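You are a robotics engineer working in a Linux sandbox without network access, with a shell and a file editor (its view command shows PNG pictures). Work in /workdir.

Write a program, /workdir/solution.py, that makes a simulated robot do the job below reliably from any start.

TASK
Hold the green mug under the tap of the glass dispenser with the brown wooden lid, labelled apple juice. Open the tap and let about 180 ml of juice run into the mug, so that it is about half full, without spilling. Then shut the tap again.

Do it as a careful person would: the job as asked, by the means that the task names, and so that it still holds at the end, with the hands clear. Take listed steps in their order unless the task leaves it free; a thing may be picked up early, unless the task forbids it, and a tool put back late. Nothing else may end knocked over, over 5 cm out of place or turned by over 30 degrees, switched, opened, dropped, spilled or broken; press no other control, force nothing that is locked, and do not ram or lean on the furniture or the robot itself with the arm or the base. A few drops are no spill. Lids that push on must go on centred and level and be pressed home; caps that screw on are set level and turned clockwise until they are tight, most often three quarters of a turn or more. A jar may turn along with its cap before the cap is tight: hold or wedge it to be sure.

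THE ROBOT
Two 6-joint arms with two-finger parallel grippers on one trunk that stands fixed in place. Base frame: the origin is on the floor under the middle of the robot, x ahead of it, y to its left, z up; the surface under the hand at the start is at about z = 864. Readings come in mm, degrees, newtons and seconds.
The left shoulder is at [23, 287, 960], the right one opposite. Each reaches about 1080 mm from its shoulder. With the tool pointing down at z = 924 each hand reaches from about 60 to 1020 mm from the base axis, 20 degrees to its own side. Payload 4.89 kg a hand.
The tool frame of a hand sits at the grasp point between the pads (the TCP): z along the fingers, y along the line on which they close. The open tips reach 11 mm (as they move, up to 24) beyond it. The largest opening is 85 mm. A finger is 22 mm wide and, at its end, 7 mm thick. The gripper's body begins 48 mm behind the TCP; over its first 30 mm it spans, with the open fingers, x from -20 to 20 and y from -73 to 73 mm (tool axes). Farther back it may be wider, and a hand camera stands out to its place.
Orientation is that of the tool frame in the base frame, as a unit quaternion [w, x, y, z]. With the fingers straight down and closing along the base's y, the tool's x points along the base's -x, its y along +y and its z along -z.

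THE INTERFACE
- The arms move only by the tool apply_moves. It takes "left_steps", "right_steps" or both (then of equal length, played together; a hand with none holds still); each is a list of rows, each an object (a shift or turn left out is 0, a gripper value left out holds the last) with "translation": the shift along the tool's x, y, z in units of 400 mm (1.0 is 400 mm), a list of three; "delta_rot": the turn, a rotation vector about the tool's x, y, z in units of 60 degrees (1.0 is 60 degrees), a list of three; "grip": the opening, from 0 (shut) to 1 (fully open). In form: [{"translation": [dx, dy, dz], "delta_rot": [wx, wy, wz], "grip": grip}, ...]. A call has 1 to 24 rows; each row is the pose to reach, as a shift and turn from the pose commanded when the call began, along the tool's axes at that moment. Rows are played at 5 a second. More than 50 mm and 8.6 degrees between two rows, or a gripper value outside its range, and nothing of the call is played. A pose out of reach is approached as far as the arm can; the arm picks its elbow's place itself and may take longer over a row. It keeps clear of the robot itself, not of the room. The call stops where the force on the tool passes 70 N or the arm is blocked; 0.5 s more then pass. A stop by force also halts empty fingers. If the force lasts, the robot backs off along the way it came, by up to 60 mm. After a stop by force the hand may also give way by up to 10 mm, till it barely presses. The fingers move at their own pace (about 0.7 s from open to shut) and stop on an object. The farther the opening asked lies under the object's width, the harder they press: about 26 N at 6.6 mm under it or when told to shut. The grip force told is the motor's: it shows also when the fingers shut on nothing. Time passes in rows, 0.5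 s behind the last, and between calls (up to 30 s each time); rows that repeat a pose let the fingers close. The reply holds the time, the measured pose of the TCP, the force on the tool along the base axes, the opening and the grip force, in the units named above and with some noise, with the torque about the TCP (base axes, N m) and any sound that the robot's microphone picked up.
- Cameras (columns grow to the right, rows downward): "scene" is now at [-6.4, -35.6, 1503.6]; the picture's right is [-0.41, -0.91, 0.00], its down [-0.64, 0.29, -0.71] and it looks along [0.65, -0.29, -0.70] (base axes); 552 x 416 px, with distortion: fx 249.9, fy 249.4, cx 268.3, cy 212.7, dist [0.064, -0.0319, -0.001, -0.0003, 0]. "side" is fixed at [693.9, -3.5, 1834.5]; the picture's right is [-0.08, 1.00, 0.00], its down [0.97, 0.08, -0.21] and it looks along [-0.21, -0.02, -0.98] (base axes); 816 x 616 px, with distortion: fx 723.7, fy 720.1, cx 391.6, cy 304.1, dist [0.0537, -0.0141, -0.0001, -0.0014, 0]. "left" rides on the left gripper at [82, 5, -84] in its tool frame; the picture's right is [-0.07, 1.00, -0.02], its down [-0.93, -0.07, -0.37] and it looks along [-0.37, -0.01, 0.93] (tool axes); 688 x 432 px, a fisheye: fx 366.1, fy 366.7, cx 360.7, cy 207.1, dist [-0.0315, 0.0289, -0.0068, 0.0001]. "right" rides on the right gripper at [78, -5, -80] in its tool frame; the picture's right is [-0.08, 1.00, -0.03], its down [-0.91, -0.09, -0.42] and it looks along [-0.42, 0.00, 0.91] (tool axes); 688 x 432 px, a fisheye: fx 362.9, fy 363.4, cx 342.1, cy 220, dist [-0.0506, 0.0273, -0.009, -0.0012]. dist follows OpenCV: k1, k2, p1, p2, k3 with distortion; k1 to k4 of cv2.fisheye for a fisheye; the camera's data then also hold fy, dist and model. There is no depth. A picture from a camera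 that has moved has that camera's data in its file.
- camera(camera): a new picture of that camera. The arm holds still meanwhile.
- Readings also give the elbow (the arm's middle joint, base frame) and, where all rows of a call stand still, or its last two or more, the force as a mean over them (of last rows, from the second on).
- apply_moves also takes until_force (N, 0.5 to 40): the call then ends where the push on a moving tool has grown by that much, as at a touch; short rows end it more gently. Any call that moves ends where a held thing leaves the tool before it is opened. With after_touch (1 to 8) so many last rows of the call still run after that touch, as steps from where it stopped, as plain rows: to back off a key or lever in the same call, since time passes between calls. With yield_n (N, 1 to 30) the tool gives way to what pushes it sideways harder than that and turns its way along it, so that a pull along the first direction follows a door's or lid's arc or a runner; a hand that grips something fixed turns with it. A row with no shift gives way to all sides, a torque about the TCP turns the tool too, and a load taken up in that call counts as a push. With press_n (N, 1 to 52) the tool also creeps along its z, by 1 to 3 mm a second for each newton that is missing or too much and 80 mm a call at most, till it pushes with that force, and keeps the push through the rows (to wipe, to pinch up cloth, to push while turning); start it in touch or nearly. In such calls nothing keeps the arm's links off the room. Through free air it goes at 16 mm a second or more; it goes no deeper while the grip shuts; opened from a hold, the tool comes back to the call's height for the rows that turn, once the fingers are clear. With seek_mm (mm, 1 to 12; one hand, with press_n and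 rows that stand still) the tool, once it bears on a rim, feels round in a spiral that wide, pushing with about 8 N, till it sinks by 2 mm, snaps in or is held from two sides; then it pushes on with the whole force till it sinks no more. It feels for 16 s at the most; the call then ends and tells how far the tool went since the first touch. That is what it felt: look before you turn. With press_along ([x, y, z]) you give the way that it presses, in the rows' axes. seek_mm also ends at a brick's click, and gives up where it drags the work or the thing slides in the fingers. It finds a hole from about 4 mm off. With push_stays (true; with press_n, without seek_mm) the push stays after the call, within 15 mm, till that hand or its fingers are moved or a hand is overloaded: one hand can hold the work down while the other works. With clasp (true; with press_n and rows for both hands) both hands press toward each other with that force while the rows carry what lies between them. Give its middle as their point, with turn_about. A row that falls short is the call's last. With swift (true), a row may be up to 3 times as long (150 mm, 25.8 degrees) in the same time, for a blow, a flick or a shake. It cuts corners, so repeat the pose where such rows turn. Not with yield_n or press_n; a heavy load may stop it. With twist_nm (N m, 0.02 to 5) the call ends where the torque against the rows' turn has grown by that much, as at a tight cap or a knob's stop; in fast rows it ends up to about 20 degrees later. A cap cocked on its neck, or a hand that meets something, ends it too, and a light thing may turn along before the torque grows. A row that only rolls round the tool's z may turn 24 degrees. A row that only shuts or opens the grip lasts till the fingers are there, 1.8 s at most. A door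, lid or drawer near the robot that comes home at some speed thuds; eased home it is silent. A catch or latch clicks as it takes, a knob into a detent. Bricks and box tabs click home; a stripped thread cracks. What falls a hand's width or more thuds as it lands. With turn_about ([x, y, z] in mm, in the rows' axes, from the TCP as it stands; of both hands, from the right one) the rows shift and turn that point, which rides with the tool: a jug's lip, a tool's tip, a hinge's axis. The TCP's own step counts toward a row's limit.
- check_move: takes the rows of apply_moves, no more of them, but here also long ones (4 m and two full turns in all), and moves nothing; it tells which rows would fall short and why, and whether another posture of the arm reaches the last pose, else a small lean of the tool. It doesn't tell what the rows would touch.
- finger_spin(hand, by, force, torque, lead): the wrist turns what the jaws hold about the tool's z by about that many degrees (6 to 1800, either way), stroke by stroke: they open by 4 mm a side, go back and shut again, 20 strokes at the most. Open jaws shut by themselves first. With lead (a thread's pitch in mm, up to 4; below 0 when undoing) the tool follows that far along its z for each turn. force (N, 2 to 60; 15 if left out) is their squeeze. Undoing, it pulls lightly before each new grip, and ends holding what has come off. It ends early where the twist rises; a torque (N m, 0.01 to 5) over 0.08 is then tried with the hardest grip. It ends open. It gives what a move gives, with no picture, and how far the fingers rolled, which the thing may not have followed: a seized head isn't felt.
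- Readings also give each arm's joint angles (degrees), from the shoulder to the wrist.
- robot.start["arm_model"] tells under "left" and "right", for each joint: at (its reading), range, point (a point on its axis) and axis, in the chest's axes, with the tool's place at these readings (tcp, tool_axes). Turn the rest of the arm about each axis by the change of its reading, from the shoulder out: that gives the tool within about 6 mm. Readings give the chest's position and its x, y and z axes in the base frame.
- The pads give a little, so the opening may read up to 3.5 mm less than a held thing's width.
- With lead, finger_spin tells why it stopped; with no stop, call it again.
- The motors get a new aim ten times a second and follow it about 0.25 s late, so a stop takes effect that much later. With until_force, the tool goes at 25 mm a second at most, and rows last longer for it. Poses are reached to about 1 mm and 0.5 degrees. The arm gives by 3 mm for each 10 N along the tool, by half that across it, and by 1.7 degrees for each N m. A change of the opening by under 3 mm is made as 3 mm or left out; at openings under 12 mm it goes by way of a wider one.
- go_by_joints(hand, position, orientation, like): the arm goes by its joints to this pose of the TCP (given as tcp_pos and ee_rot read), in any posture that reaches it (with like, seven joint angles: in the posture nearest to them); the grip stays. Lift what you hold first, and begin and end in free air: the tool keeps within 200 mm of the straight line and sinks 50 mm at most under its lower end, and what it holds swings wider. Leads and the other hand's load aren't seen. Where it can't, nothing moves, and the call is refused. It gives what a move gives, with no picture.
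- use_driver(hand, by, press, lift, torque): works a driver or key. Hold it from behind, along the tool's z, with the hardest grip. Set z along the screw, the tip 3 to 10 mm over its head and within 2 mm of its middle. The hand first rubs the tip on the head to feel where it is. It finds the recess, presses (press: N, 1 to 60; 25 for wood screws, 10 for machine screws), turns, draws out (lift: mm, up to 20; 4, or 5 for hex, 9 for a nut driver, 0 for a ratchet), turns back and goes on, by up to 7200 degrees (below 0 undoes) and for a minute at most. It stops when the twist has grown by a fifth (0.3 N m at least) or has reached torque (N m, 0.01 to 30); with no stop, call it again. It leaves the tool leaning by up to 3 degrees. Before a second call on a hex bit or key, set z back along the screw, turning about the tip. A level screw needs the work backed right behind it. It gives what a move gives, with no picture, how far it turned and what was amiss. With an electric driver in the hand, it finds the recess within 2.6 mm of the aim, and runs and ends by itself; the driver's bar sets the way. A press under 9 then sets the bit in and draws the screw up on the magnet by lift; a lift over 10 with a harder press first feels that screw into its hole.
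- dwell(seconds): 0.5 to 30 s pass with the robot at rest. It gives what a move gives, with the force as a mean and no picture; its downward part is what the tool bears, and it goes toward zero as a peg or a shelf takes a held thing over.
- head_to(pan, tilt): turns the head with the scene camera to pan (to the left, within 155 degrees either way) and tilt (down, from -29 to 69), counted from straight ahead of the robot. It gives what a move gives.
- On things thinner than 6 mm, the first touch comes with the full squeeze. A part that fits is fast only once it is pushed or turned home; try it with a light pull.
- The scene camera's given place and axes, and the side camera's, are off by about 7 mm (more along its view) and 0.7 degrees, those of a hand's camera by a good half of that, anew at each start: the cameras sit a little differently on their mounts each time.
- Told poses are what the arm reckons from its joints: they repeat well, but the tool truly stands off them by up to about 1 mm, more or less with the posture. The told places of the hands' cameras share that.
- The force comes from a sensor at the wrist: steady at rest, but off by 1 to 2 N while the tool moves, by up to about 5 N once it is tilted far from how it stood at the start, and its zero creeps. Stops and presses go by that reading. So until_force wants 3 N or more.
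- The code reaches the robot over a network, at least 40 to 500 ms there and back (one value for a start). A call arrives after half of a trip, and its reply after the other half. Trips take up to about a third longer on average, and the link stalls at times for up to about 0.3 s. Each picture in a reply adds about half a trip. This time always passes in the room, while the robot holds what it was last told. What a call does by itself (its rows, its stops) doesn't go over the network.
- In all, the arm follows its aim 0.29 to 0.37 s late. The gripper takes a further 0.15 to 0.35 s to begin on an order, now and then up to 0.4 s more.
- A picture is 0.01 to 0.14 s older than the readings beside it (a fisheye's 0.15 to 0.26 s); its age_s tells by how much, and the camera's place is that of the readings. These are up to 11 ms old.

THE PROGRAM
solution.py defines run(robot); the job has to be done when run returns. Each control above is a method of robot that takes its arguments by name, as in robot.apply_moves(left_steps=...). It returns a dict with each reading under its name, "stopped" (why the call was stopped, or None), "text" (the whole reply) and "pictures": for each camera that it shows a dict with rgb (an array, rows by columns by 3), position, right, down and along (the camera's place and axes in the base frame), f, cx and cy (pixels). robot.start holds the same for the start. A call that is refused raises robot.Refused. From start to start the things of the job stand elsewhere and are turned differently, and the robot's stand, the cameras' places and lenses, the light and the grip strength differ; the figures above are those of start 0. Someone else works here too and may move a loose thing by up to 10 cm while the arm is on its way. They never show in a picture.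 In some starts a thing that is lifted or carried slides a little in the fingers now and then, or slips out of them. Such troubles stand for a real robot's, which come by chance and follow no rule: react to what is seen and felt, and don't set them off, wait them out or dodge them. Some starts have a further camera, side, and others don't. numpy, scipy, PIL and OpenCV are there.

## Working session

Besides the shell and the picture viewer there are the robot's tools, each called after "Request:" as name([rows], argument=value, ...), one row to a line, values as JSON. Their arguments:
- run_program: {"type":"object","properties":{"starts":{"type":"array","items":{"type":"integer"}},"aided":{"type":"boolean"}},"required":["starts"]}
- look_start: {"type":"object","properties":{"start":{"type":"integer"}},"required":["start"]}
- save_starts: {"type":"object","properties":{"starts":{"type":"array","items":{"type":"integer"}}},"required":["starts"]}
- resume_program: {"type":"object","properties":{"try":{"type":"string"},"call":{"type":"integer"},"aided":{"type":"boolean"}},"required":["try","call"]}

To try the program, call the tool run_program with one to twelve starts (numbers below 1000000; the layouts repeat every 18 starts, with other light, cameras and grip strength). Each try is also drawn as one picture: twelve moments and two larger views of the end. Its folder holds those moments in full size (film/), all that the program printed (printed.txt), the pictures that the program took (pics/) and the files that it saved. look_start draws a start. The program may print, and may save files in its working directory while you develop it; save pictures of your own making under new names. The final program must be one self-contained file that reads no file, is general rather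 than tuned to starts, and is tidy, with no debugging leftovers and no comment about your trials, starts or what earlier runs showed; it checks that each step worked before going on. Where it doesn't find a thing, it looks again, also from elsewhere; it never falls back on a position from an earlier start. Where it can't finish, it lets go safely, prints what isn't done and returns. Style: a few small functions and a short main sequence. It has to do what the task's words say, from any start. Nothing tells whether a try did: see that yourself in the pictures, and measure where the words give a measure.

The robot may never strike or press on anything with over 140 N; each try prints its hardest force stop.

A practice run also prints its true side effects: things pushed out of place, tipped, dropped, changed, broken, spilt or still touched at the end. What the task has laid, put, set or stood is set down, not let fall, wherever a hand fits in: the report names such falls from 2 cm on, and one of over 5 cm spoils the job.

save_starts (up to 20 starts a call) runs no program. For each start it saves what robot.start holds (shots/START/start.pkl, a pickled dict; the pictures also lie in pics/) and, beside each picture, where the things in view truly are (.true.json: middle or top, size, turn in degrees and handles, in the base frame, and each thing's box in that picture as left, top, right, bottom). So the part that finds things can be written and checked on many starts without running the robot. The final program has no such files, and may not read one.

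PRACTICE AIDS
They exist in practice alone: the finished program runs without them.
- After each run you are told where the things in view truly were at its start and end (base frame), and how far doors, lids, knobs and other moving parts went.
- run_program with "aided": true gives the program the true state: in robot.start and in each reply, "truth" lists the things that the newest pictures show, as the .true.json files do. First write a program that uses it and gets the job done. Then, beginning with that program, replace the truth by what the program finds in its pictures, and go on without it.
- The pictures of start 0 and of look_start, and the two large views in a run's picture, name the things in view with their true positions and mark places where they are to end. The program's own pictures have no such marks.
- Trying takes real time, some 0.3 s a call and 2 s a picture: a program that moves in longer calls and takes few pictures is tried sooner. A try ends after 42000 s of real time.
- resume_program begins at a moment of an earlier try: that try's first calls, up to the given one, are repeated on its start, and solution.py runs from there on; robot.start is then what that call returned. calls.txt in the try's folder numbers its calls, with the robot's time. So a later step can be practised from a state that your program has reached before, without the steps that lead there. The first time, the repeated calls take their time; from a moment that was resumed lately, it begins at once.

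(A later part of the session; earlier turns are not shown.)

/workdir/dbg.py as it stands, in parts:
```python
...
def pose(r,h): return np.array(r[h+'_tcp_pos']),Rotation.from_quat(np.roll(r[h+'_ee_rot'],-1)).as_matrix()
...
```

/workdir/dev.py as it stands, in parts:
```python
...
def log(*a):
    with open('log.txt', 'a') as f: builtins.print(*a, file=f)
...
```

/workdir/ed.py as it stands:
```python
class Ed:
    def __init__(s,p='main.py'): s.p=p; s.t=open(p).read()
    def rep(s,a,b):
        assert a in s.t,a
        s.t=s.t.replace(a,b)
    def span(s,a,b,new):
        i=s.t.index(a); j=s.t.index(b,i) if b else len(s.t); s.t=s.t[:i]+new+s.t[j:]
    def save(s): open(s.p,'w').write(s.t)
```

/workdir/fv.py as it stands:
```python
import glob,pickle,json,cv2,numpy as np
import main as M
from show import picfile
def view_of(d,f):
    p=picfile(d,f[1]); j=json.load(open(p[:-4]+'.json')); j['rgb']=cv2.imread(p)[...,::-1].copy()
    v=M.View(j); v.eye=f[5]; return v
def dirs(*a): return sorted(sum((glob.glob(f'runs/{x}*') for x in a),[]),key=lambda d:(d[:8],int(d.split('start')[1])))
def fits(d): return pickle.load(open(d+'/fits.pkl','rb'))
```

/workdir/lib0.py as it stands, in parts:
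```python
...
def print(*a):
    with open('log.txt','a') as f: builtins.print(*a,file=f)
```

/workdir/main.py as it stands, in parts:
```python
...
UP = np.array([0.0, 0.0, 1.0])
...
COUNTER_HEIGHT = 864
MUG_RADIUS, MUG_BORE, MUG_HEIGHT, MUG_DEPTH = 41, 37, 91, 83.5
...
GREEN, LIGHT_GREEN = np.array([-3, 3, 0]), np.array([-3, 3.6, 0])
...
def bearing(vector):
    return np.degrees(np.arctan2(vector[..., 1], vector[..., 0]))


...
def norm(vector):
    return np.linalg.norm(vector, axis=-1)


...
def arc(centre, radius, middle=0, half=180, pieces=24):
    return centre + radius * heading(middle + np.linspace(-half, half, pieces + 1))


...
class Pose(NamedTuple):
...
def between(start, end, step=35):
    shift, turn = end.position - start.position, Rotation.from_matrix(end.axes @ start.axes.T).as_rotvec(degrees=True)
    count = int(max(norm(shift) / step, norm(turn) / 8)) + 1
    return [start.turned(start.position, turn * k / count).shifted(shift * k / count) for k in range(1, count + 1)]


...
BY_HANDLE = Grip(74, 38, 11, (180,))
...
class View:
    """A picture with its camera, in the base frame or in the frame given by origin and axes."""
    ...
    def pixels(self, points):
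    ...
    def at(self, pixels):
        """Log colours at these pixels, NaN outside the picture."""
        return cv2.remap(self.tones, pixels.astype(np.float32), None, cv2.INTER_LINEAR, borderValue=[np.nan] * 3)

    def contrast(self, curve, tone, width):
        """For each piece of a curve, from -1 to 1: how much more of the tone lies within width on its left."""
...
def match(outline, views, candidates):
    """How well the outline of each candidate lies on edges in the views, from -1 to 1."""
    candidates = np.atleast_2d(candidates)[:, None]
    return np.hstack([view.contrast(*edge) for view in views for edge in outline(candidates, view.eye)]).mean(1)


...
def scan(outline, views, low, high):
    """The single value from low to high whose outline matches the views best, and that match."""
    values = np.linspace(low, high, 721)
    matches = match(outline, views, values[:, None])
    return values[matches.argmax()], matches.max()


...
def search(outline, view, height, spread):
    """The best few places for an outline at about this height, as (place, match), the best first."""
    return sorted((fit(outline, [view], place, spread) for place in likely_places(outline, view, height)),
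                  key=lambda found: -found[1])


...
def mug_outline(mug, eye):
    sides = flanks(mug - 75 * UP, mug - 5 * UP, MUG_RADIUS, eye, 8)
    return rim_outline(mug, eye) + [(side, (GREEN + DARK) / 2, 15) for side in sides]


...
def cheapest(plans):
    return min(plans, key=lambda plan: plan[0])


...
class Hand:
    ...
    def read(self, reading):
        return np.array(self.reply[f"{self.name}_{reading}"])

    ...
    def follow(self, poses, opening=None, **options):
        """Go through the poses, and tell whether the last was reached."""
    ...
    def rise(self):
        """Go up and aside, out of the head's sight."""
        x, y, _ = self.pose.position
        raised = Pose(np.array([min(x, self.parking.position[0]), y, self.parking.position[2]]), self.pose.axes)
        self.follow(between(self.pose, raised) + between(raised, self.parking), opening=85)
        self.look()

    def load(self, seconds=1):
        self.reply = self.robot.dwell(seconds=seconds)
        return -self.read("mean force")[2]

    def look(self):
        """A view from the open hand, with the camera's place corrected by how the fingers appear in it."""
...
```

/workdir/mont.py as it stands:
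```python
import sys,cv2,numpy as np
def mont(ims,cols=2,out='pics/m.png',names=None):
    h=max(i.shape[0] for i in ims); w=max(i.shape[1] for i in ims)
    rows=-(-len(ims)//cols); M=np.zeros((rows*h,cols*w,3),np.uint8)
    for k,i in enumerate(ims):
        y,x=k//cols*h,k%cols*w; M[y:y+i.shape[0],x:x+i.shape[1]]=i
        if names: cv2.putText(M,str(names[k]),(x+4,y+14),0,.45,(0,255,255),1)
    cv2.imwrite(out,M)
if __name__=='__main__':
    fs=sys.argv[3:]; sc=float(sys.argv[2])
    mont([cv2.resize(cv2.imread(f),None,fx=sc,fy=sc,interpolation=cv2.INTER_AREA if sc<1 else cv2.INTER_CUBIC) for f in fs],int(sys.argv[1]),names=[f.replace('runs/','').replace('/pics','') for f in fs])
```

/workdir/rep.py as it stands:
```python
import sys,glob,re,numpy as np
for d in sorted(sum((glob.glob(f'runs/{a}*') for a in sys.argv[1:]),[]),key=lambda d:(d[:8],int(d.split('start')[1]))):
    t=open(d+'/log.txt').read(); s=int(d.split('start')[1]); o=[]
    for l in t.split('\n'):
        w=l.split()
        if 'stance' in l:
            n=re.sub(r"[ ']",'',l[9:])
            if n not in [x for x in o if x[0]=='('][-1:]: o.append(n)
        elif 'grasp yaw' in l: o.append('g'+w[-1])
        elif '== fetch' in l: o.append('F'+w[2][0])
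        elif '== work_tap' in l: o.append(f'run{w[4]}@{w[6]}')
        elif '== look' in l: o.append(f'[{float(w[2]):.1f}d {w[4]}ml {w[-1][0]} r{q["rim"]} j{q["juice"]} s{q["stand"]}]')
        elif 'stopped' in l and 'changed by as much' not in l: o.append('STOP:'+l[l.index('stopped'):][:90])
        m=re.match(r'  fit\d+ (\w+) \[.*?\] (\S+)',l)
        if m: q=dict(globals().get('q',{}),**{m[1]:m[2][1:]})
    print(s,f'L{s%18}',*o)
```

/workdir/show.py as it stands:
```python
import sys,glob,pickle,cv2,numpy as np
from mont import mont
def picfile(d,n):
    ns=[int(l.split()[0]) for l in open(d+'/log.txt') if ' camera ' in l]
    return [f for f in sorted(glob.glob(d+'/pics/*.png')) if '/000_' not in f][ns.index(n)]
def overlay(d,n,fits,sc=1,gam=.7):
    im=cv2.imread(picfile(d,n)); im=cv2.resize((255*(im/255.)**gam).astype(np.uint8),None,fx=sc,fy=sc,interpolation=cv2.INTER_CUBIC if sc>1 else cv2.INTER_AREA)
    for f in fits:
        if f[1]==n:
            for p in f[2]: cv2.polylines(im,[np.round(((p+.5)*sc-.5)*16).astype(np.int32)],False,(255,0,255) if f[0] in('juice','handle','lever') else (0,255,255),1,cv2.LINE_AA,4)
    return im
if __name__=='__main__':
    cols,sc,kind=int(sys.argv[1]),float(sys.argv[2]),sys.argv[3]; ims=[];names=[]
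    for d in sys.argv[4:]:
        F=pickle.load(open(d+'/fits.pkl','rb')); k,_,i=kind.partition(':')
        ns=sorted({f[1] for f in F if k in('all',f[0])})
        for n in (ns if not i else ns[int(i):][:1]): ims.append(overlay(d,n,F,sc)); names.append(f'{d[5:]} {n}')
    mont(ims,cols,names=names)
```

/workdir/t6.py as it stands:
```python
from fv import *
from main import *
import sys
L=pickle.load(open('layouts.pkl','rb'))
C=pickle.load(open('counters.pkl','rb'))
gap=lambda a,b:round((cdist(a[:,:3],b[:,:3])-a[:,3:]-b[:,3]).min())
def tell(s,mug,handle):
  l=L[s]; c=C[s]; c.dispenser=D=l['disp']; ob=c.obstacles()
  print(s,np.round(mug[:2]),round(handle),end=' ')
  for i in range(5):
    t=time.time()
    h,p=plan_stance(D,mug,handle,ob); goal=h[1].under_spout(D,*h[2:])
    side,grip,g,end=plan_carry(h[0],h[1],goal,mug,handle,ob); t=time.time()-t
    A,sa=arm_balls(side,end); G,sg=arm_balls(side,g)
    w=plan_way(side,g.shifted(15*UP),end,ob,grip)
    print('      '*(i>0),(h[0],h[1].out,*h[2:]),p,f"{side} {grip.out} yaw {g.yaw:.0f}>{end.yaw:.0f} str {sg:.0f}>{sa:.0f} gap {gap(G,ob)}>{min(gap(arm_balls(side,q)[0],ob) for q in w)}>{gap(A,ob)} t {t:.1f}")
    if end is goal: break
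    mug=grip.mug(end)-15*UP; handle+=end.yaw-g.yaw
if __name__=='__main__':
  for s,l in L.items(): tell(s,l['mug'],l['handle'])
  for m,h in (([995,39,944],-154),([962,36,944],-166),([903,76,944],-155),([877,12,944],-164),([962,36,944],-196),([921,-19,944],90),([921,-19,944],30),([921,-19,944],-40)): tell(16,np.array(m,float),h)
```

```bash
cd /workdir && python3 rep.py 023 | sed 's/@-//g'; grep -v "finger\|TRUE tap\|dwell\|camera" runs/023_start203/log.txt | cut -c1-130 | uniq | sed -n '3,42p';  python3 show.py 3 0.6 finger runs/023_start203; python3 -c "
import cv2; im=cv2.imread('pics/m.png'); cv2.imwrite('pics/m.png',im[259:259*4])"
```

```text
192 L12 (-1,B,40,18)(1,0,60) gR88 gR90 FT [-0.1d 0ml T r.41 j.36 s.58] run177 [0.1d 177ml T r.38 j.49 s.58]
195 L15 (1,B,-40,18)(-1,0,60) gL20 gL110 FT [-0.6d 0ml T r.50 j.45 s.62] run157 [-0.6d 151ml T r.45 j.58 s.62] [0.1d 154ml T r.44 j.58 s.63] run184 [0.4d 186ml T r.44 j.56 s.63]
201 L3 (-1,H,70,10)(1,0,60) gRh10 gRh8 FT [1.1d 0ml T r.73 j.43 s.61] run180 [1.3d 170ml T r.71 j.95 s.60]
202 L4 (-1,B,60,18)(1,10,50) gR-7 gR-16 FT [1.9d 0ml T r.69 j.42 s.59] run166 [0.6d 160ml T r.66 j.88 s.58] [-0.1d 159ml T r.66 j.89 s.58] run179 [-0.2d 182ml T r.65 j.89 s.59]
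203 L5 (-1,B,50,18)(1,10,55) gR2 gR-1 gR7 gR8
204 L6 (1,B,-40,18)(-1,0,55) gL90 (1,B,-40,18)(-1,0,60) gL64 FT [-0.6d 0ml T r.41 j.28 s.62] run180 [-0.2d 180ml T r.42 j.43 s.61]
209 L11 (1,B,-40,18)(-1,0,60) gL-24 (1,H,-40,10)(-1,0,60) gLh-85 FF (1,B,-40,18)(-1,0,60) gL-49 FT [-0.6d 0ml T r.46 j.40 s.59] run180 [-0.8d 168ml T r.47 j.52 s.59]
214 L16 (-1,H,50,10)(1,0,55) gL35>-64 (-1,H,60,10)(1,10,55) gRh7 gRh36 FT [1.3d 0ml T r.80 j.43 s.64] run180 [1.0d 167ml T r.81 j.89 s.65]
4 6.6 R 8  [379.6, -320.3, 1320.2] F [0.4, -0.4, 0.8] w 85.3 0.0  
   TRUE mug [372.4 -12.2 957. ] -17.0 0
  fit2 mug [362.   -9.1 974.4] 0.60 
  fit3 handle [-12.5] 0.40 
  fit4 dispenser [ 622.   -23.6 1038.1  -41.6] 0.67 
  fit5 stand [ 552.9  333.  1040.9  -29.7] 0.30 
  stance (-1, 'B', 50, 18) (1, 10, 55)
  grasp yaw R2
9 16.0 L 9  [391.5, 139.8, 1123.6] F [-0.1, 0.4, 1.0] w 85.3 0.0  
   TRUE mug [372.4 -12.2 957. ] -17.0 0
  fit7 stand [ 617.2  -28.8 1049.7  -42.1] 0.63 
12 19.6 L 5  [498.8, 67.0, 1137.0] F [0.1, 0.0, 0.8] w 85.3 0.1  
   TRUE mug [372.4 -12.2 957. ] -17.0 0
  fit9 stand [ 613.5  -26.  1051.   -41.8] 0.62 [0.62, 0.63]
15 25.1 L 13  [380.4, 320.1, 1320.8] F [0.2, 0.3, 1.4] w 85.3 0.0  
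16 28.1 R 11  [342.6, -35.5, 1181.7] F [0.0, -1.0, 1.0] w 85.3 0.1  
   TRUE mug [372.4 -12.2 957. ] -17.0 0
  fit11 mug [371.6 -14.1 959.8] 0.52 
  fit12 handle [-16.] 0.56 
  stance (-1, 'B', 50, 18) (1, 10, 55)
  grasp yaw R-1
19 33.0 R 9  [314.4, -13.4, 994.1] F [0.3, 0.5, 3.2] w 85.3 0.0  
   TRUE mug [315.4  28.8 957. ] -17.0 0
  fit14 mug [370.9 -15.  962.5] 0.24 [0.52, -0.04]
  fit15 handle [-13.] 0.25 
22 37.5 R 9  [350.4, -41.2, 1170.6] F [0.7, 0.1, 0.2] w 85.3 0.0  
   TRUE mug [315.4  28.8 957. ] -17.0 0
25 42.6 R 11  [381.5, -318.8, 1320.7] F [0.0, 0.2, 2.1] w 85.3 0.1  
   TRUE mug [315.4  28.8 957. ] -17.0 0
  fit17 mug [308.8  29.4 973.1] 0.59 
  fit18 handle [-13.] 0.48 
  fit19 dispenser [ 620.6  -23.9 1038.9  -42. ] 0.66 
  fit20 stand [ 551.6  332.8 1041.8  -29.1] 0.30 
  stance (-1, 'B', 50, 18) (1, 10, 55)
  grasp yaw R7
28 51.1 L 9  [391.4, 140.7, 1125.4] F [0.0, 0.5, 0.9] w 85.3 0.0  
   TRUE mug [315.4  28.8 957. ] -17.0 0
  fit22 stand [ 617.7  -29.2 1049.5  -42.2] 0.64 
31 55.1 L 5  [499.5, 66.9, 1136.4] F [-0.2, 1.0, 0.5] w 85.3 0.0  
   TRUE mug [315.4  28.8 957. ] -17.0 0
```

View /workdir/pics/m.png

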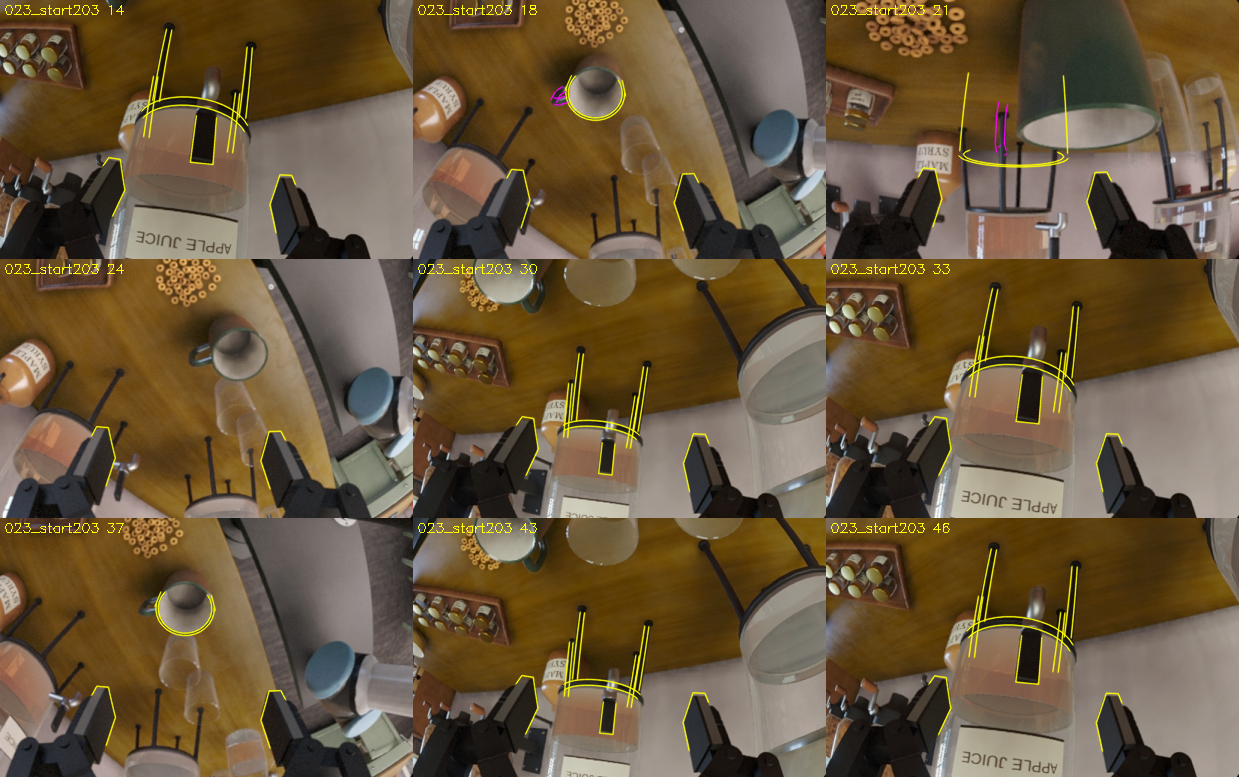

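```bash
cd /workdir && head -4 runs/023_start203/log.txt | cut -c1-150; grep "fit.* mug" runs/023_start203/log.txt | tail -4; python3 - <<'E'
import json,glob,cv2
from mont import mont
d='runs/023_start203'
print(json.load(open(d+'/pics/000_left.json'))['position'])
fs=[d+'/pics/000_scene.png',sorted(glob.glob(d+'/pics/*scene.png'))[1],d+'/pics/000_left.png',d+'/pics/003_left.png']
mont([cv2.resize(cv2.imread(f),(552,380)) for f in fs],2,names=[f[-16:] for f in fs])
import numpy as np
P=np.array([json.load(open(p))['position'] for p in glob.glob('runs/*/pics/000_left.json')])+[82,0,-84]
print(P.min(0),P.max(0))
P=np.array([json.load(open(p))['position'] for p in glob.glob('runs/*/pics/000_right.json')])+[82,0,-84]
print(P.min(0),P.max(0))
for p in glob.glob('runs/*/pics/000_left.json')+glob.glob('shots/*/pics/000_left.json'):
    s=int(p.split('/')[1].split('start')[-1])
    if s%18==5: print(s,np.round(np.array(json.load(open(p))['position'])+[82,0,-84]))
E
```

```text
1 2.8 L 10  [379.7, 320.2, 1319.8] F [0.1, 0.4, 1.3] w 85.3 0.1  
2 3.9 dwell [0.16, 0.34, 1.22] [-0.38, -0.52, -0.4]
3 camera left
   TRUE mug [372.4 -12.2 957. ] -17.0 0
  fit17 mug [308.8  29.4 973.1] 0.59 
  fit26 mug [315.8  29.1 956.3] 0.46 
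  fit27 mug [307.7  29.1 974.6] 0.59 
  fit36 mug [315.2  28.4 957.9] 0.45 
[427.1, 241.0, 1311.6]
[ 332.6    6.2 1177. ] [ 519.6  450.  1315.8]
[ 347.2 -428.6 1180.3] [ 526.7    8.5 1315.3]
5 [ 362.  152. 1262.]
203 [ 509.  241. 1228.]
23 [ 354.  168. 1280.]
5 [ 362.  152. 1262.]
```

View /workdir/pics/m.png

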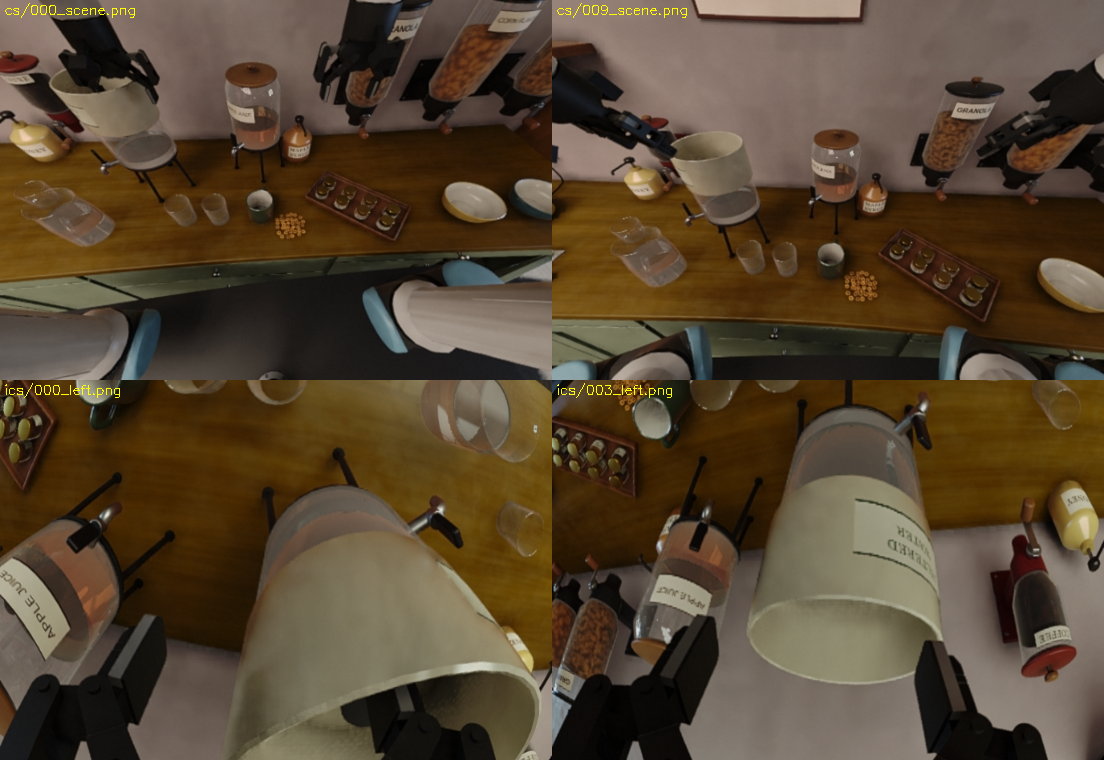

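```bash
cd /workdir && cat > t23.py <<'E'
from fv import *
from main import *
from show import picfile
import re
from multiprocessing import Pool
def cases(d):
    F=fits(d); n=None; out=[]; Ls=open(d+'/log.txt').read().split('\n')
    for i,l in enumerate(Ls):
        m=re.match(r'(\d+) camera (left|right|scene)',l)
        if m and 'TRUE mug' in Ls[i+1]:
            n=int(m[1]); T=[float(x) for x in re.findall(r'-?\d+\.?\d*',Ls[i+1])]
            p=picfile(d,n); j=json.load(open(p[:-4]+'.json')); eye=np.array(j['position']); to=np.array(T[:3])-eye
            nxt=' '.join(Ls[i+1:i+5])
            if m[2]!='scene' and ('stand' in nxt or not 200<norm(to)<380 or n<8): continue
            j['rgb']=cv2.imread(p)[...,::-1].copy(); v=View(j)
            z=[f for f in F if f[0]=='stand'][2][3][2]-94
            mug,q=search(mug_outline,v,z if m[2]!='scene' else 955,[12,12,5] if m[2]!='scene' else [30,30,20])[0]
            out.append((d[5:],n,m[2]=='scene',T[4]>30,norm((mug-T[:3])[:2])<30,round(q,2),round(match(rim_outline,[v],mug)[0],2),[round(float(v.contrast(*e).mean()),2) for e in mug_outline(mug[None,None],v.eye)]))
    return out
if __name__=='__main__':
    R=sum(Pool(8).map(cases,dirs('013','014','019','020','023','017_start34')),[])
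    pickle.dump(R,open('mugq.pkl','wb'))
    for head in (False,True):
        good=sorted([r for r in R if r[2]==head and not r[3] and r[4]],key=lambda r:r[5]); print('head' if head else 'over',len(good),'min rim',sorted(float(r[6]) for r in good)[:6])
        for r in good[:6]: print('  good',r[0],r[1],*r[5:])
        for r in sorted([r for r in R if r[2]==head and (r[3] or not r[4])],key=lambda r:-r[5])[:7]: print('  BAD',r[0],r[1],'tipped' if r[3] else 'missed',*r[5:])
E
nproc; time python3 t23.py
```

```text
2multiprocessing.pool.RemoteTraceback: 
"""
Traceback (most recent call last):
  File "/workdir/t23.py", line 16, in cases
    z=[f for f in F if f[0]=='stand'][2][3][2]-94
      ~~~~~~~~~~~~~~~~~~~~~~~~~~~~~~~^^^
IndexError: list index out of range
"""

The above exception was the direct cause of the following exception:

Traceback (most recent call last):
  File "/workdir/t23.py", line 21, in <module>
    R=sum(Pool(8).map(cases,dirs('013','014','019','020','023','017_start34')),[])
          ~~~~~~~~~~~^^^^^^^^^^^^^^^^^^^^^^^^^^^^^^^^^^^^^^^^^^^^^^^^^^^^^^^^^
IndexError: list index out of range

real	0m57.533s
user	1m42.471s
sys	0m9.113s
```

```bash
cd /workdir && sed -i "s/=='stand'\]\[2\]/=='stand'][:3][-1]/; s/Pool(8)/Pool(2)/" t23.py && python3 t23.py
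```

```text
multiprocessing.pool.RemoteTraceback: 
"""
Traceback (most recent call last):
  File "/workdir/t23.py", line 16, in cases
    z=[f for f in F if f[0]=='stand'][:3][-1][3][2]-94
      ~~~~~~~~~~~~~~~~~~~~~~~~~~~~~~~~~~~^^^^
IndexError: list index out of range
"""

The above exception was the direct cause of the following exception:

Traceback (most recent call last):
  File "/workdir/t23.py", line 21, in <module>
    R=sum(Pool(2).map(cases,dirs('013','014','019','020','023','017_start34')),[])
          ~~~~~~~~~~~^^^^^^^^^^^^^^^^^^^^^^^^^^^^^^^^^^^^^^^^^^^^^^^^^^^^^^^^^
IndexError: list index out of range
```

```bash
cd /workdir && sed -i "s/z=\[f for f in F.*/z=pickle.load(open('layouts.pkl','rb'))[int(d[14:])%18]['mug'][2]/" t23.py && python3 t23.py 2>&1 | tail -32
```

```text
over 86 min rim [0.22, 0.29, 0.32, 0.32, 0.41, 0.53]
  good 023_start209 21 0.36 0.22 [0.14, 0.32, 0.74, 0.63]
  good 019_start52 183 0.4 0.29 [0.26, 0.33, 0.74, 0.57]
  good 023_start203 24 0.43 0.53 [0.52, 0.55, -0.03, 0.4]
  good 019_start34 45 0.44 0.32 [0.2, 0.47, 0.68, 0.72]
  good 019_start52 95 0.44 0.32 [0.34, 0.3, 0.74, 0.66]
  good 023_start203 50 0.45 0.63 [0.62, 0.65, -0.3, 0.39]
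  BAD 023_start214 27 missed 0.48 0.37 [0.32, 0.44, 0.78, 0.63]
  BAD 019_start52 165 missed 0.44 0.34 [0.38, 0.3, 0.72, 0.58]
  BAD 014_start8 24 tipped 0.42 0.42 [0.28, 0.59, 0.38, 0.49]
  BAD 023_start201 21 missed 0.42 0.33 [0.19, 0.5, 0.68, 0.6]
  BAD 017_start34 48 tipped 0.39 0.29 [0.46, 0.08, 0.54, 0.68]
  BAD 019_start124 59 missed 0.39 0.28 [0.27, 0.29, 0.59, 0.66]
  BAD 019_start52 39 missed 0.38 0.27 [0.25, 0.29, 0.66, 0.58]
head 73 min rim [0.61, 0.64, 0.65, 0.65, 0.68, 0.68]
  good 014_start10 8 0.53 0.68 [0.78, 0.57, -0.14, 0.54]
  good 013_start15 8 0.55 0.68 [0.82, 0.52, 0.05, 0.47]
  good 019_start15 8 0.55 0.68 [0.81, 0.52, 0.06, 0.47]
  good 014_start49 8 0.56 0.8 [0.92, 0.64, -0.0, 0.07]
  good 020_start186 8 0.59 0.65 [0.88, 0.36, 0.51, 0.43]
  good 023_start203 27 0.59 0.75 [0.9, 0.57, 0.05, 0.4]
  BAD 023_start214 75 missed 0.89 0.94 [0.97, 0.91, 0.75, 0.81]
  BAD 020_start183 73 missed 0.79 0.86 [0.97, 0.73, 0.56, 0.67]
  BAD 023_start195 82 missed 0.77 0.82 [0.84, 0.8, 0.48, 0.82]
  BAD 019_start15 37 tipped 0.42 0.41 [0.27, 0.58, 0.19, 0.67]
  BAD 019_start15 33 tipped 0.41 0.43 [0.3, 0.59, 0.1, 0.64]
  BAD 019_start15 35 tipped 0.41 0.41 [0.28, 0.58, 0.19, 0.59]
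  BAD 019_start15 29 tipped 0.4 0.4 [0.26, 0.57, 0.13, 0.69]
```

```bash
cd /workdir && grep -v "finger\|TRUE tap\|camera" runs/023_start209/log.txt | awk '/grasp yaw Lh/{p=1} p' | cut -c1-130 | head -15; cat > t24.py <<'E'
from fv import *
from main import *
from multiprocessing import Pool
L=pickle.load(open('layouts.pkl','rb'))
def one(d):
    p=sorted(glob.glob(d+'/pics/*scene.png'))[1]; j=json.load(open(p[:-4]+'.json')); j['rgb']=cv2.imread(p)[...,::-1].copy(); v=View(j); T=L[int(d[14:])%18]['mug']
    out=[]
    for m,q in search(mug_outline,v,955,[30,30,20]):
        body=v.at(v.pixels(arc(m-35*UP,41,bearing(v.eye-m),40,8)[None]))[0]
        out.append((norm(m-T)<60,d[5:],m.round(),round(q,2),round(match(rim_outline,[v],m)[0],2),round(float(np.nanmedian(body@GREEN)),2)))
    return out
if __name__=='__main__':
    R=sum(Pool(2).map(one,dirs('013','014','019','020','023')),[])
    for r in sorted([r for r in R if r[0]],key=lambda r:r[3])[:5]: print(*r)
    for r in sorted([r for r in R if not r[0]],key=lambda r:-r[3])[:7]: print(*r)
    for k in (3,4):
        print('margins',sorted(round(float(max([r[k] for r in R if r[1]==d and r[0]]+[0])-max(r[k] for r in R if r[1]==d and not r[0])),2) for d in {r[1] for r in R})[:6])
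E
python3 t24.py 2>&1 | grep -v Warn | tail -15
```

```text
  grasp yaw Lh-85
19 36.4 L 9  [862.7, 238.1, 966.4] F [-1.4, -1.2, -0.5] w 85.3 0.2  
20 37.5 dwell [-1.63, -0.9, -0.42] [0.24, 0.16, 0.13]
   TRUE mug [872.5 110.6 949. ] 96.0 0
  fit15 mug [871.3 106.6 950.1] 0.46 [0.6, 0.31]
  fit16 handle [114.] 0.22 
22 39.9 L 2  [863.1, 238.1, 965.8] F [-2.3, -0.9, -0.6] w 45.2 0.0  
23 43.8 L 8 5 [864.8, 180.1, 912.0] F [-0.7, -1.3, -1.8] w 45.2 0.1  
24 45.5 dwell [-0.77, -1.26, -1.79] [0.2, 0.18, 0.15]
25 47.5 L 2  [864.7, 180.3, 912.0] F [-1.4, -0.9, -1.7] w 10.7 55.8  
26 49.0 L 3  [864.4, 180.9, 927.0] F [-2.0, -1.7, -5.1] w 10.7 55.6  
27 50.7 dwell [-1.4, -1.43, -5.03] [0.21, 0.23, 0.09]
28 52.7 L 22 6 [853.2, 162.0, 928.1] F [-3.2, -3.3, 0.9] w 10.4 57.1 stopped in row 3 (left hand): the force on the tool changed b
29 54.4 dwell [-2.43, -3.27, 1.7] [-0.16, 0.24, 0.17]
== fetch_mug False amount 0 flow - placed False
True 014_start10 [461. 138. 939.] 0.53 0.68 -0.17
True 013_start15 [406. 131. 975.] 0.55 0.68 -0.1
True 019_start15 [406. 131. 975.] 0.55 0.68 -0.11
True 014_start49 [465.  79. 944.] 0.56 0.8 -0.1
True 020_start186 [794. 185. 971.] 0.59 0.65 0.55
False 023_start214 [1268. -391.  970.] 0.56 0.7 -1.01
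False 013_start1 [1013.  533.  940.] 0.53 0.73 -0.38
False 014_start8 [373.  41. 935.] 0.53 0.61 -0.74
False 014_start14 [942. 636. 938.] 0.53 0.74 -0.36
False 020_start188 [933. 628. 935.] 0.53 0.76 -0.34
False 020_start194 [966. 641. 937.] 0.53 0.75 -0.74
False 014_start17 [926. 641. 936.] 0.52 0.73 -0.25
margins [0.06, 0.1, 0.12, 0.13, 0.14, 0.17]
margins [-0.01, 0.03, 0.04, 0.05, 0.05, 0.08]
```

```bash
cd /workdir && python3 - <<'E'
from ed import Ed
e=Ed('t24.py')
e.rep("2)))\n    return out","2),norm(m-L[int(d[14:])%18]['disp'])))\n    return out")
e.span("    for r in sorted([r for r in R if r[0]]",None,'''    pickle.dump(R,open('headq.pkl','wb'))
    for a,b in ((0,0),(.2,0),(0,1/3000),(0,1/2000),(.2,1/3000)):
        s=lambda r:r[3]+a*np.tanh(np.nan_to_num(r[5]))-b*r[6]
        print(a,round(b,5),sorted((round(float(max([s(r) for r in R if r[1]==d and r[0]]+[-1])-max(s(r) for r in R if r[1]==d and not r[0])),2),d[4:]) for d in {r[1] for r in R})[:6])
''')
e.save()
E
python3 t24.py 2>&1 | grep -v Warn | tail -5
```

```text
    return self._map_async(func, iterable, mapstar, chunksize).get()
           ~~~~~~~~~~~~~~~~~~~~~~~~~~~~~~~~~~~~~~~~~~~~~~~~~~~~~~~^^
    raise self._value
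ValueError: operands could not be broadcast together with shapes (3,) (4,) 
```

```bash
cd /workdir && sed -i "s/\['disp'\])/['disp'][:3])/" t24.py && python3 t24.py 2>&1 | grep -v Warn | tail -5
```

```text
0 0 [(0.06, 'start49'), (0.1, 'start194'), (0.12, 'start17'), (0.13, 'start1'), (0.14, 'start2'), (0.17, 'start15')]
0.2 0 [(0.15, 'start49'), (0.19, 'start194'), (0.22, 'start10'), (0.22, 'start15'), (0.22, 'start15'), (0.22, 'start2')]
0 0.00033 [(0.14, 'start17'), (0.14, 'start209'), (0.15, 'start15'), (0.15, 'start15'), (0.16, 'start197'), (0.17, 'start49')]
0 0.0005 [(0.11, 'start209'), (0.12, 'start17'), (0.13, 'start15'), (0.13, 'start15'), (0.14, 'start197'), (0.16, 'start11')]
0.2 0.00033 [(0.27, 'start49'), (0.28, 'start203'), (0.3, 'start15'), (0.31, 'start15'), (0.32, 'start197'), (0.33, 'start17')]
```

```bash
cd /workdir && cat > e11.py <<'E'
from ed import Ed
e=Ed()
e.span("    def rise(self):","    def load(",'''    def rise(self):
        """Go straight up, clear of whatever the fingers hang in or behind, then back and aside."""
        (x, y, _), (near, _, high) = self.pose.position, self.parking.position
        stops = [self.pose, *(Pose(np.array([ahead, y, high]), self.pose.axes) for ahead in (x, min(x, near)))]
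        self.follow([pose for a, b in zip(stops, stops[1:] + [self.parking]) for pose in between(a, b, 25)])
        self.look()

''')
e.rep('''def flanks(foot''','''def greenness(view, mug):
    """From -1 to 1: how green the near side of a mug at this place looks."""
    side = arc(mug - 35 * UP, MUG_RADIUS, bearing(view.eye - mug), 40, 8)
    return np.tanh(np.median(np.nan_to_num(view.at(view.pixels(side[None])) @ GREEN)))


def flanks(foot''')
e.span("        self.mug, mug_match = search(","        lids = likely","")
e.rep('''        beside = [*(self.dispenser''','''        mugs = search(mug_outline, view, COUNTER_HEIGHT + MUG_HEIGHT, [30, 30, 20])
        _, self.mug, mug_match = cheapest((norm(mug - self.dispenser[:3]) / 3000 - greenness(view, mug) / 5 - quality,
                                           mug, quality) for mug, quality in mugs)
        self.handle, _ = scan(partial(handle_outline, self.mug), [view], -180, 180)
        beside = [*(self.dispenser''')
e.rep("mug_match > 0.5 and","mug_match > 0.45 and")
e.rep("if quality < 0.47:","if quality < 0.35:")
e.rep("1.2 * (grip is BY_HANDLE)","1.9 * (grip is BY_HANDLE)")
e.rep("            return 3.5\n","            return 4.5\n")
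e.rep("len(times) > 4","len(times) > 6")
e.save()
E
python3 e11.py; cat main.py dev.py > solution.py && python3 -c "import solution" && awk 'length>120' main.py; python3 t6.py | cut -c1-110 | sed -n '4p;17,18p;20,22p'
```

```text
3 [673.  68.] -170  (-1, 0, 50, 10) (1, 10, 60) -1 0 yaw 40>0 str 528>781 gap 17>4>20 t 0.2
16 [921. -19.] -176  (-1, 74, 60, 10) (1, 0, 55) -1 0 yaw 9>80 str 705>801 gap 27>37>40 t 0.6
       (-1, 74, 60, 10) (1, 0, 55) -1 74 yaw 75>55 str 742>800 gap 27>23>43 t 0.1
16 [995.  39.] -154  (-1, 74, 60, 10) (1, 0, 55) -1 74 yaw 26>55 str 713>800 gap 32>6>43 t 0.1
16 [962.  36.] -166  (-1, 74, 60, 10) (1, 0, 55) -1 0 yaw 19>80 str 761>801 gap 24>32>40 t 0.6
       (-1, 74, 60, 10) (1, 0, 55) -1 74 yaw 75>55 str 742>800 gap 27>23>43 t 0.1
```

Request:
run_program(starts=[203,219,227,232], aided=true)

```text
start 203: the program ran to its end; ended at 120 s after 68 calls; force stops 0; side effects: none; picture: runs/024_start203/film.png
truly, at the start (base frame, mm): mug middle [386.0, -12.0, 912.0], turned 18.0 degrees; filter upper tank middle [562.0, 306.0, 1197.0], turned -141.0 degrees; water filter middle [545.0, 328.0, 1005.0], turned -141.0 degrees; water filter tap middle [493.0, 392.0, 1073.0], turned to 0.0 degrees (shut 0.0, open 60.0); juice dispenser tap middle [535.0, 43.0, 1073.0], turned to 0.0 degrees (shut 0.0, open 60.0); juice dispenser lid middle [613.0, -27.0, 1238.0], turned -132.0 degrees; granola dispenser lid middle [636.0, -366.0, 1368.0], turned -93.0 degrees; granola dispenser crank middle [560.0, -362.0, 1060.0], turned to 0.0 degrees (shut 0.0, open 360.0); maple syrup pump middle [650.0, -180.0, 1043.0], slid to -0.0 (shut 0.0, open 13.0); juice dispenser middle [593.0, -9.0, 1045.0], turned -132.0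 degrees; juice glass middle [383.0, 223.0, 916.0], turned -154.0 degrees; mini cherry jam middle [426.0, -225.0, 892.0], turned -115.0 degrees; juice glass middle [373.0, 120.0, 916.0], turned -153.0 degrees; mini cherry jam middle [463.0, -260.0, 892.0], turned -115.0 degrees; mini apricot jam middle [377.0, -278.0, 892.0], turned -132.0 degrees; mini apricot jam middle [413.0, -313.0, 892.0], turned -150.0 degrees
truly, at the end (base frame, mm): mug middle [521.0, 53.0, 912.0], turned 26.0 degrees; filter upper tank middle [562.0, 306.0, 1197.0], turned -141.0 degrees; granola dispenser lid middle [636.0, -366.0, 1368.0], turned -93.0 degrees; water filter tap middle [493.0, 392.0, 1073.0], turned to 0.0 degrees (shut 0.0, open 60.0); granola dispenser crank middle [560.0, -362.0, 1060.0], turned to 0.0 degrees (shut 0.0, open 360.0); water filter middle [545.0, 328.0, 1005.0], turned -141.0 degrees; juice dispenser lid middle [610.0, -26.0, 1238.0], turned -132.0 degrees; corn flakes dispenser lid middle [622.0, -615.0, 1368.0], turned -93.0 degrees; juice dispenser tap middle [533.0, 43.0, 1073.0], turned to 0.1 degrees (shut 0.0, open 60.0); water jug middle [352.0, 466.0, 951.0], turned -143.0 degrees; maple syrup pump middle [650.0, -180.0, 1043.0], slid to -0.0 (shut 0.0, open 13.0); juice glass middle [383.0, 223.0, 916.0], turned -154.0 degrees; corn flakes dispenser crank middle [547.0, -611.0, 1060.0], turned to 0.0 degrees (shut 0.0, open 360.0); mini apricot jam middle [413.0, -313.0, 892.0], turned -150.0 degrees; mini apricot jam middle [377.0, -278.0, 892.0], turned -132.0 degrees; mini honey middle [367.0, -364.0, 892.0], turned -145.0 degrees
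truly, parts that move: water filter tap turns from 0 (shut) to 60 (open) degrees: 0 at the start, 0 to 0 on the way, 0 at the end; juice dispenser tap turns from 0 (shut) to 60 (open) degrees: 0 at the start, 0 to 26.2 on the way, 0.1 at the end; granola dispenser crank turns from 0 (shut) to 360 (open) degrees: 0 at the start, 0 to 0 on the way, 0 at the end; maple syrup pump slides from 0 (shut) to 13 (open) mm: -0 at the start, -0 to -0 on the way, -0 at the end; corn flakes dispenser crank turns from 0 (shut) to 360 (open) degrees: 0 at the start, 0 to 0 on the way, 0 at the end; buffet top drawer slides from 0 (shut) to 380 (open) mm: 0 at the start, 0 to 0 on the way, 0 at the end
Done: about 190 ml are in the mug, the tap is shut.

start 219: the program ran to its end; ended at 137 s after 68 calls; force stops 0; side effects: none; picture: runs/024_start219/film.png
truly, at the start (base frame, mm): mug middle [661.0, 62.0, 898.0], turned -135.0 degrees; mini cherry jam middle [635.0, -170.0, 876.0], turned -35.0 degrees
truly, at the end (base frame, mm): mug middle [839.0, 177.0, 898.0], turned 179.0 degrees
truly, parts that move: water filter tap turns from 0 (shut) to 60 (open) degrees: 0 at the start, 0 to 0 on the way, 0 at the end; juice dispenser tap turns from 0 (shut) to 60 (open) degrees: 0 at the start, 0 to 26 on the way, 0 at the end; maple syrup pump slides from 0 (shut) to 13 (open) mm: -0 at the start, -0 to -0 on the way, -0 at the end; granola dispenser crank turns from 0 (shut) to 360 (open) degrees: 0 at the start, 0 to 0 on the way, 0 at the end; buffet top drawer slides from 0 (shut) to 380 (open) mm: 0 at the start, 0 to 0 on the way, 0 at the end
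Done: about 183 ml are in the mug, the tap is shut.

start 227: the program ran to its end; ended at 267 s after 113 calls; force stops 0; side effects: none; picture: runs/024_start227/film.png
truly, at the start (base frame, mm): mug middle [867.0, 123.0, 904.0], turned 131.0 degrees
truly, at the end (base frame, mm): mug middle [902.0, -118.0, 904.0], turned 125.0 degrees
truly, parts that move: juice dispenser tap turns from 0 (shut) to 60 (open) degrees: 0 at the start, 0 to 25 on the way, 0 at the end; granola dispenser crank turns from 0 (shut) to 360 (open) degrees: 0 at the start, 0 to 0 on the way, 0 at the end; maple syrup pump slides from 0 (shut) to 13 (open) mm: -0 at the start, -0 to -0 on the way, -0 at the end; water filter tap turns from 0 (shut) to 60 (open) degrees: 0 at the start, 0 to 0 on the way, 0 at the end; buffet top drawer slides from 0 (shut) to 380 (open) mm: 0 at the start, 0 to 0 on the way, 0 at the end
Setback: the mug got no heavier with the tap open.
Not done: the mug holds about 247 ml.

start 232: the program ran to its end; ended at 197 s after 111 calls; force stops 0; side effects: none; picture: runs/024_start232/film.png
truly, at the start (base frame, mm): mug middle [908.0, -24.0, 899.0], turned -141.0 degrees; water jug middle [586.0, 363.0, 938.0], turned -99.0 degrees
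truly, at the end (base frame, mm): mug middle [978.0, 165.0, 899.0], turned -90.0 degrees; water jug middle [586.0, 363.0, 938.0], turned -99.0 degrees
truly, parts that move: water filter tap turns from 0 (shut) to 60 (open) degrees: 0 at the start, 0 to 0 on the way, 0 at the end; juice dispenser tap turns from 0 (shut) to 60 (open) degrees: 0 at the start, 0 to 25.6 on the way, 0 at the end; maple syrup pump slides from 0 (shut) to 13 (open) mm: -0 at the start, -0 to -0 on the way, -0 at the end; buffet top drawer slides from 0 (shut) to 380 (open) mm: 0 at the start, 0 to 0 on the way, 0 at the end
Done: about 181 ml are in the mug, the tap is shut.
```

```bash
cd /workdir && python3 rep.py 024 | sed 's/@-//g'; grep -v "finger\|TRUE tap\|camera" runs/024_start227/log.txt | awk '/== fetch_mug True/{p=1} p' | cut -c1-110 | head -32
```

```text
203 L5 (-1,B,50,18)(1,10,55) gR2 gR-0 FT [0.7d 0ml T r.43 j.38 s.58] run180 [-0.2d 190ml T r.43 j.85 s.58]
219 L3 (-1,B,40,18)(1,0,60) gR53 (-1,B,50,18)(1,10,60) gR48 FT [0.6d 0ml T r.50 j.47 s.59] run175 [0.4d 183ml T r.51 j.60 s.60]
227 L11 (1,B,-40,18)(-1,0,60) gL-56 gL-60 FT [-0.7d 0ml T r.41 j.41 s.56] gL-52 [-0.1d 0ml F r.71 j.37 s.59] gL-54 FT [0.2d 0ml T r.48 j.43 s.58] run171 [0.9d 247ml T r.46 j.59 s.57]
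232 L16 (-1,H,50,10)(1,0,55) gL8>-60 (-1,H,60,10)(1,10,55) gR12>79 FT gRh76 gRh74 FF gRh64 FT [1.5d 0ml T r.77 j.54 s.65] run180 [1.6d 181ml T r.71 j.90 s.65]
== fetch_mug True amount 0 flow - placed False
30 83.2 R 20  [894.3, -136.3, 1132.3] F [0.7, 0.3, 0.0] w 85.1 0.1  
31 84.6 dwell [-0.77, -2.17, -2.72] [0.53, 0.42, -0.31]
   TRUE mug [ 912.3 -132.5  950. ] 95.0 4
  fit17 stand [1033.5 -186.  1041.9  -19.6] 0.56 
  fit18 rim [ 904.9 -129.1  961.9] 0.41 
  fit19 juice [57.4] 0.41 
  fit20 lever [-0.7] 0.96 
== look_at_tap -0.6875 amount 0 flow - placed True
33 88.0 R 2  [911.3, -142.9, 1116.3] F [0.6, 0.8, 0.1] w 42.5 0.1  
34 90.7 R 4 5 [929.5, -149.4, 1081.3] F [1.3, 0.8, 0.1] w 42.5 0.0  
35 92.9 R 2  [929.7, -149.1, 1081.5] F [-0.1, 2.2, 0.3] w 18.0 33.8  
36 94.9 R 4  [914.4, -144.0, 1075.4] F [5.6, 2.4, 1.1] w 18.0 34.7  
37 96.3 dwell [-0.81, -2.33, -2.58] [4.96, 0.64, 0.55]
38 97.8 dwell [-0.74, -2.27, -2.57] [4.54, -0.11, 0.43]
39 99.3 dwell [-0.75, -2.27, -2.58] [4.23, -0.18, 0.29]
40 100.9 dwell [-0.75, -2.31, -2.6] [3.89, -0.11, 0.05]
41 102.4 dwell [-0.75, -2.33, -2.63] [3.55, -0.02, -0.14]
42 103.9 dwell [-0.72, -2.32, -2.67] [3.23, 0.01, -0.31]
43 106.4 R 7  [930.7, -149.2, 1082.5] F [-5.6, 1.7, 0.0] w 18.0 33.9  
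44 108.8 R 2  [930.8, -149.3, 1082.4] F [0.0, 1.3, 0.3] w 42.5 0.1  
45 111.0 R 5  [904.9, -140.5, 1145.9] F [0.6, 0.7, -0.2] w 42.5 0.1  
46 113.2 R 2  [905.3, -140.5, 1145.6] F [0.8, 0.6, -0.4] w 85.1 0.1  
47 118.4 R 20  [380.6, -322.1, 1321.1] F [0.6, 0.3, 0.0] w 85.1 0.1  
48 120.3 L 16 5 [910.8, -130.5, 940.6] F [-1.0, -2.7, -1.0] w 79.6 25.7 stopped in row 4 (left hand): the forc
49 122.2 L 2  [910.8, -130.5, 940.6] F [-0.9, -1.9, 0.6] w 85.1 0.1  
50 124.6 L 6  [881.7, -80.9, 996.2] F [-1.0, -2.9, 0.8] w 85.1 0.1  
51 126.2 L 2  [881.7, -81.1, 996.5] F [-0.9, -3.2, 0.9] w 85.1 0.2  
52 132.4 L 24  [379.3, 322.8, 1316.1] F [0.7, -1.0, 0.8] w 85.1 0.1  
   TRUE mug [ 913.9 -135.7  949. ] 93.0 0
  fit21 dispenser [1025.3 -182.8 1036.3  -17.2] 0.66 
  fit22 mug [ 920.7 -137.   937.2] 0.67 
```

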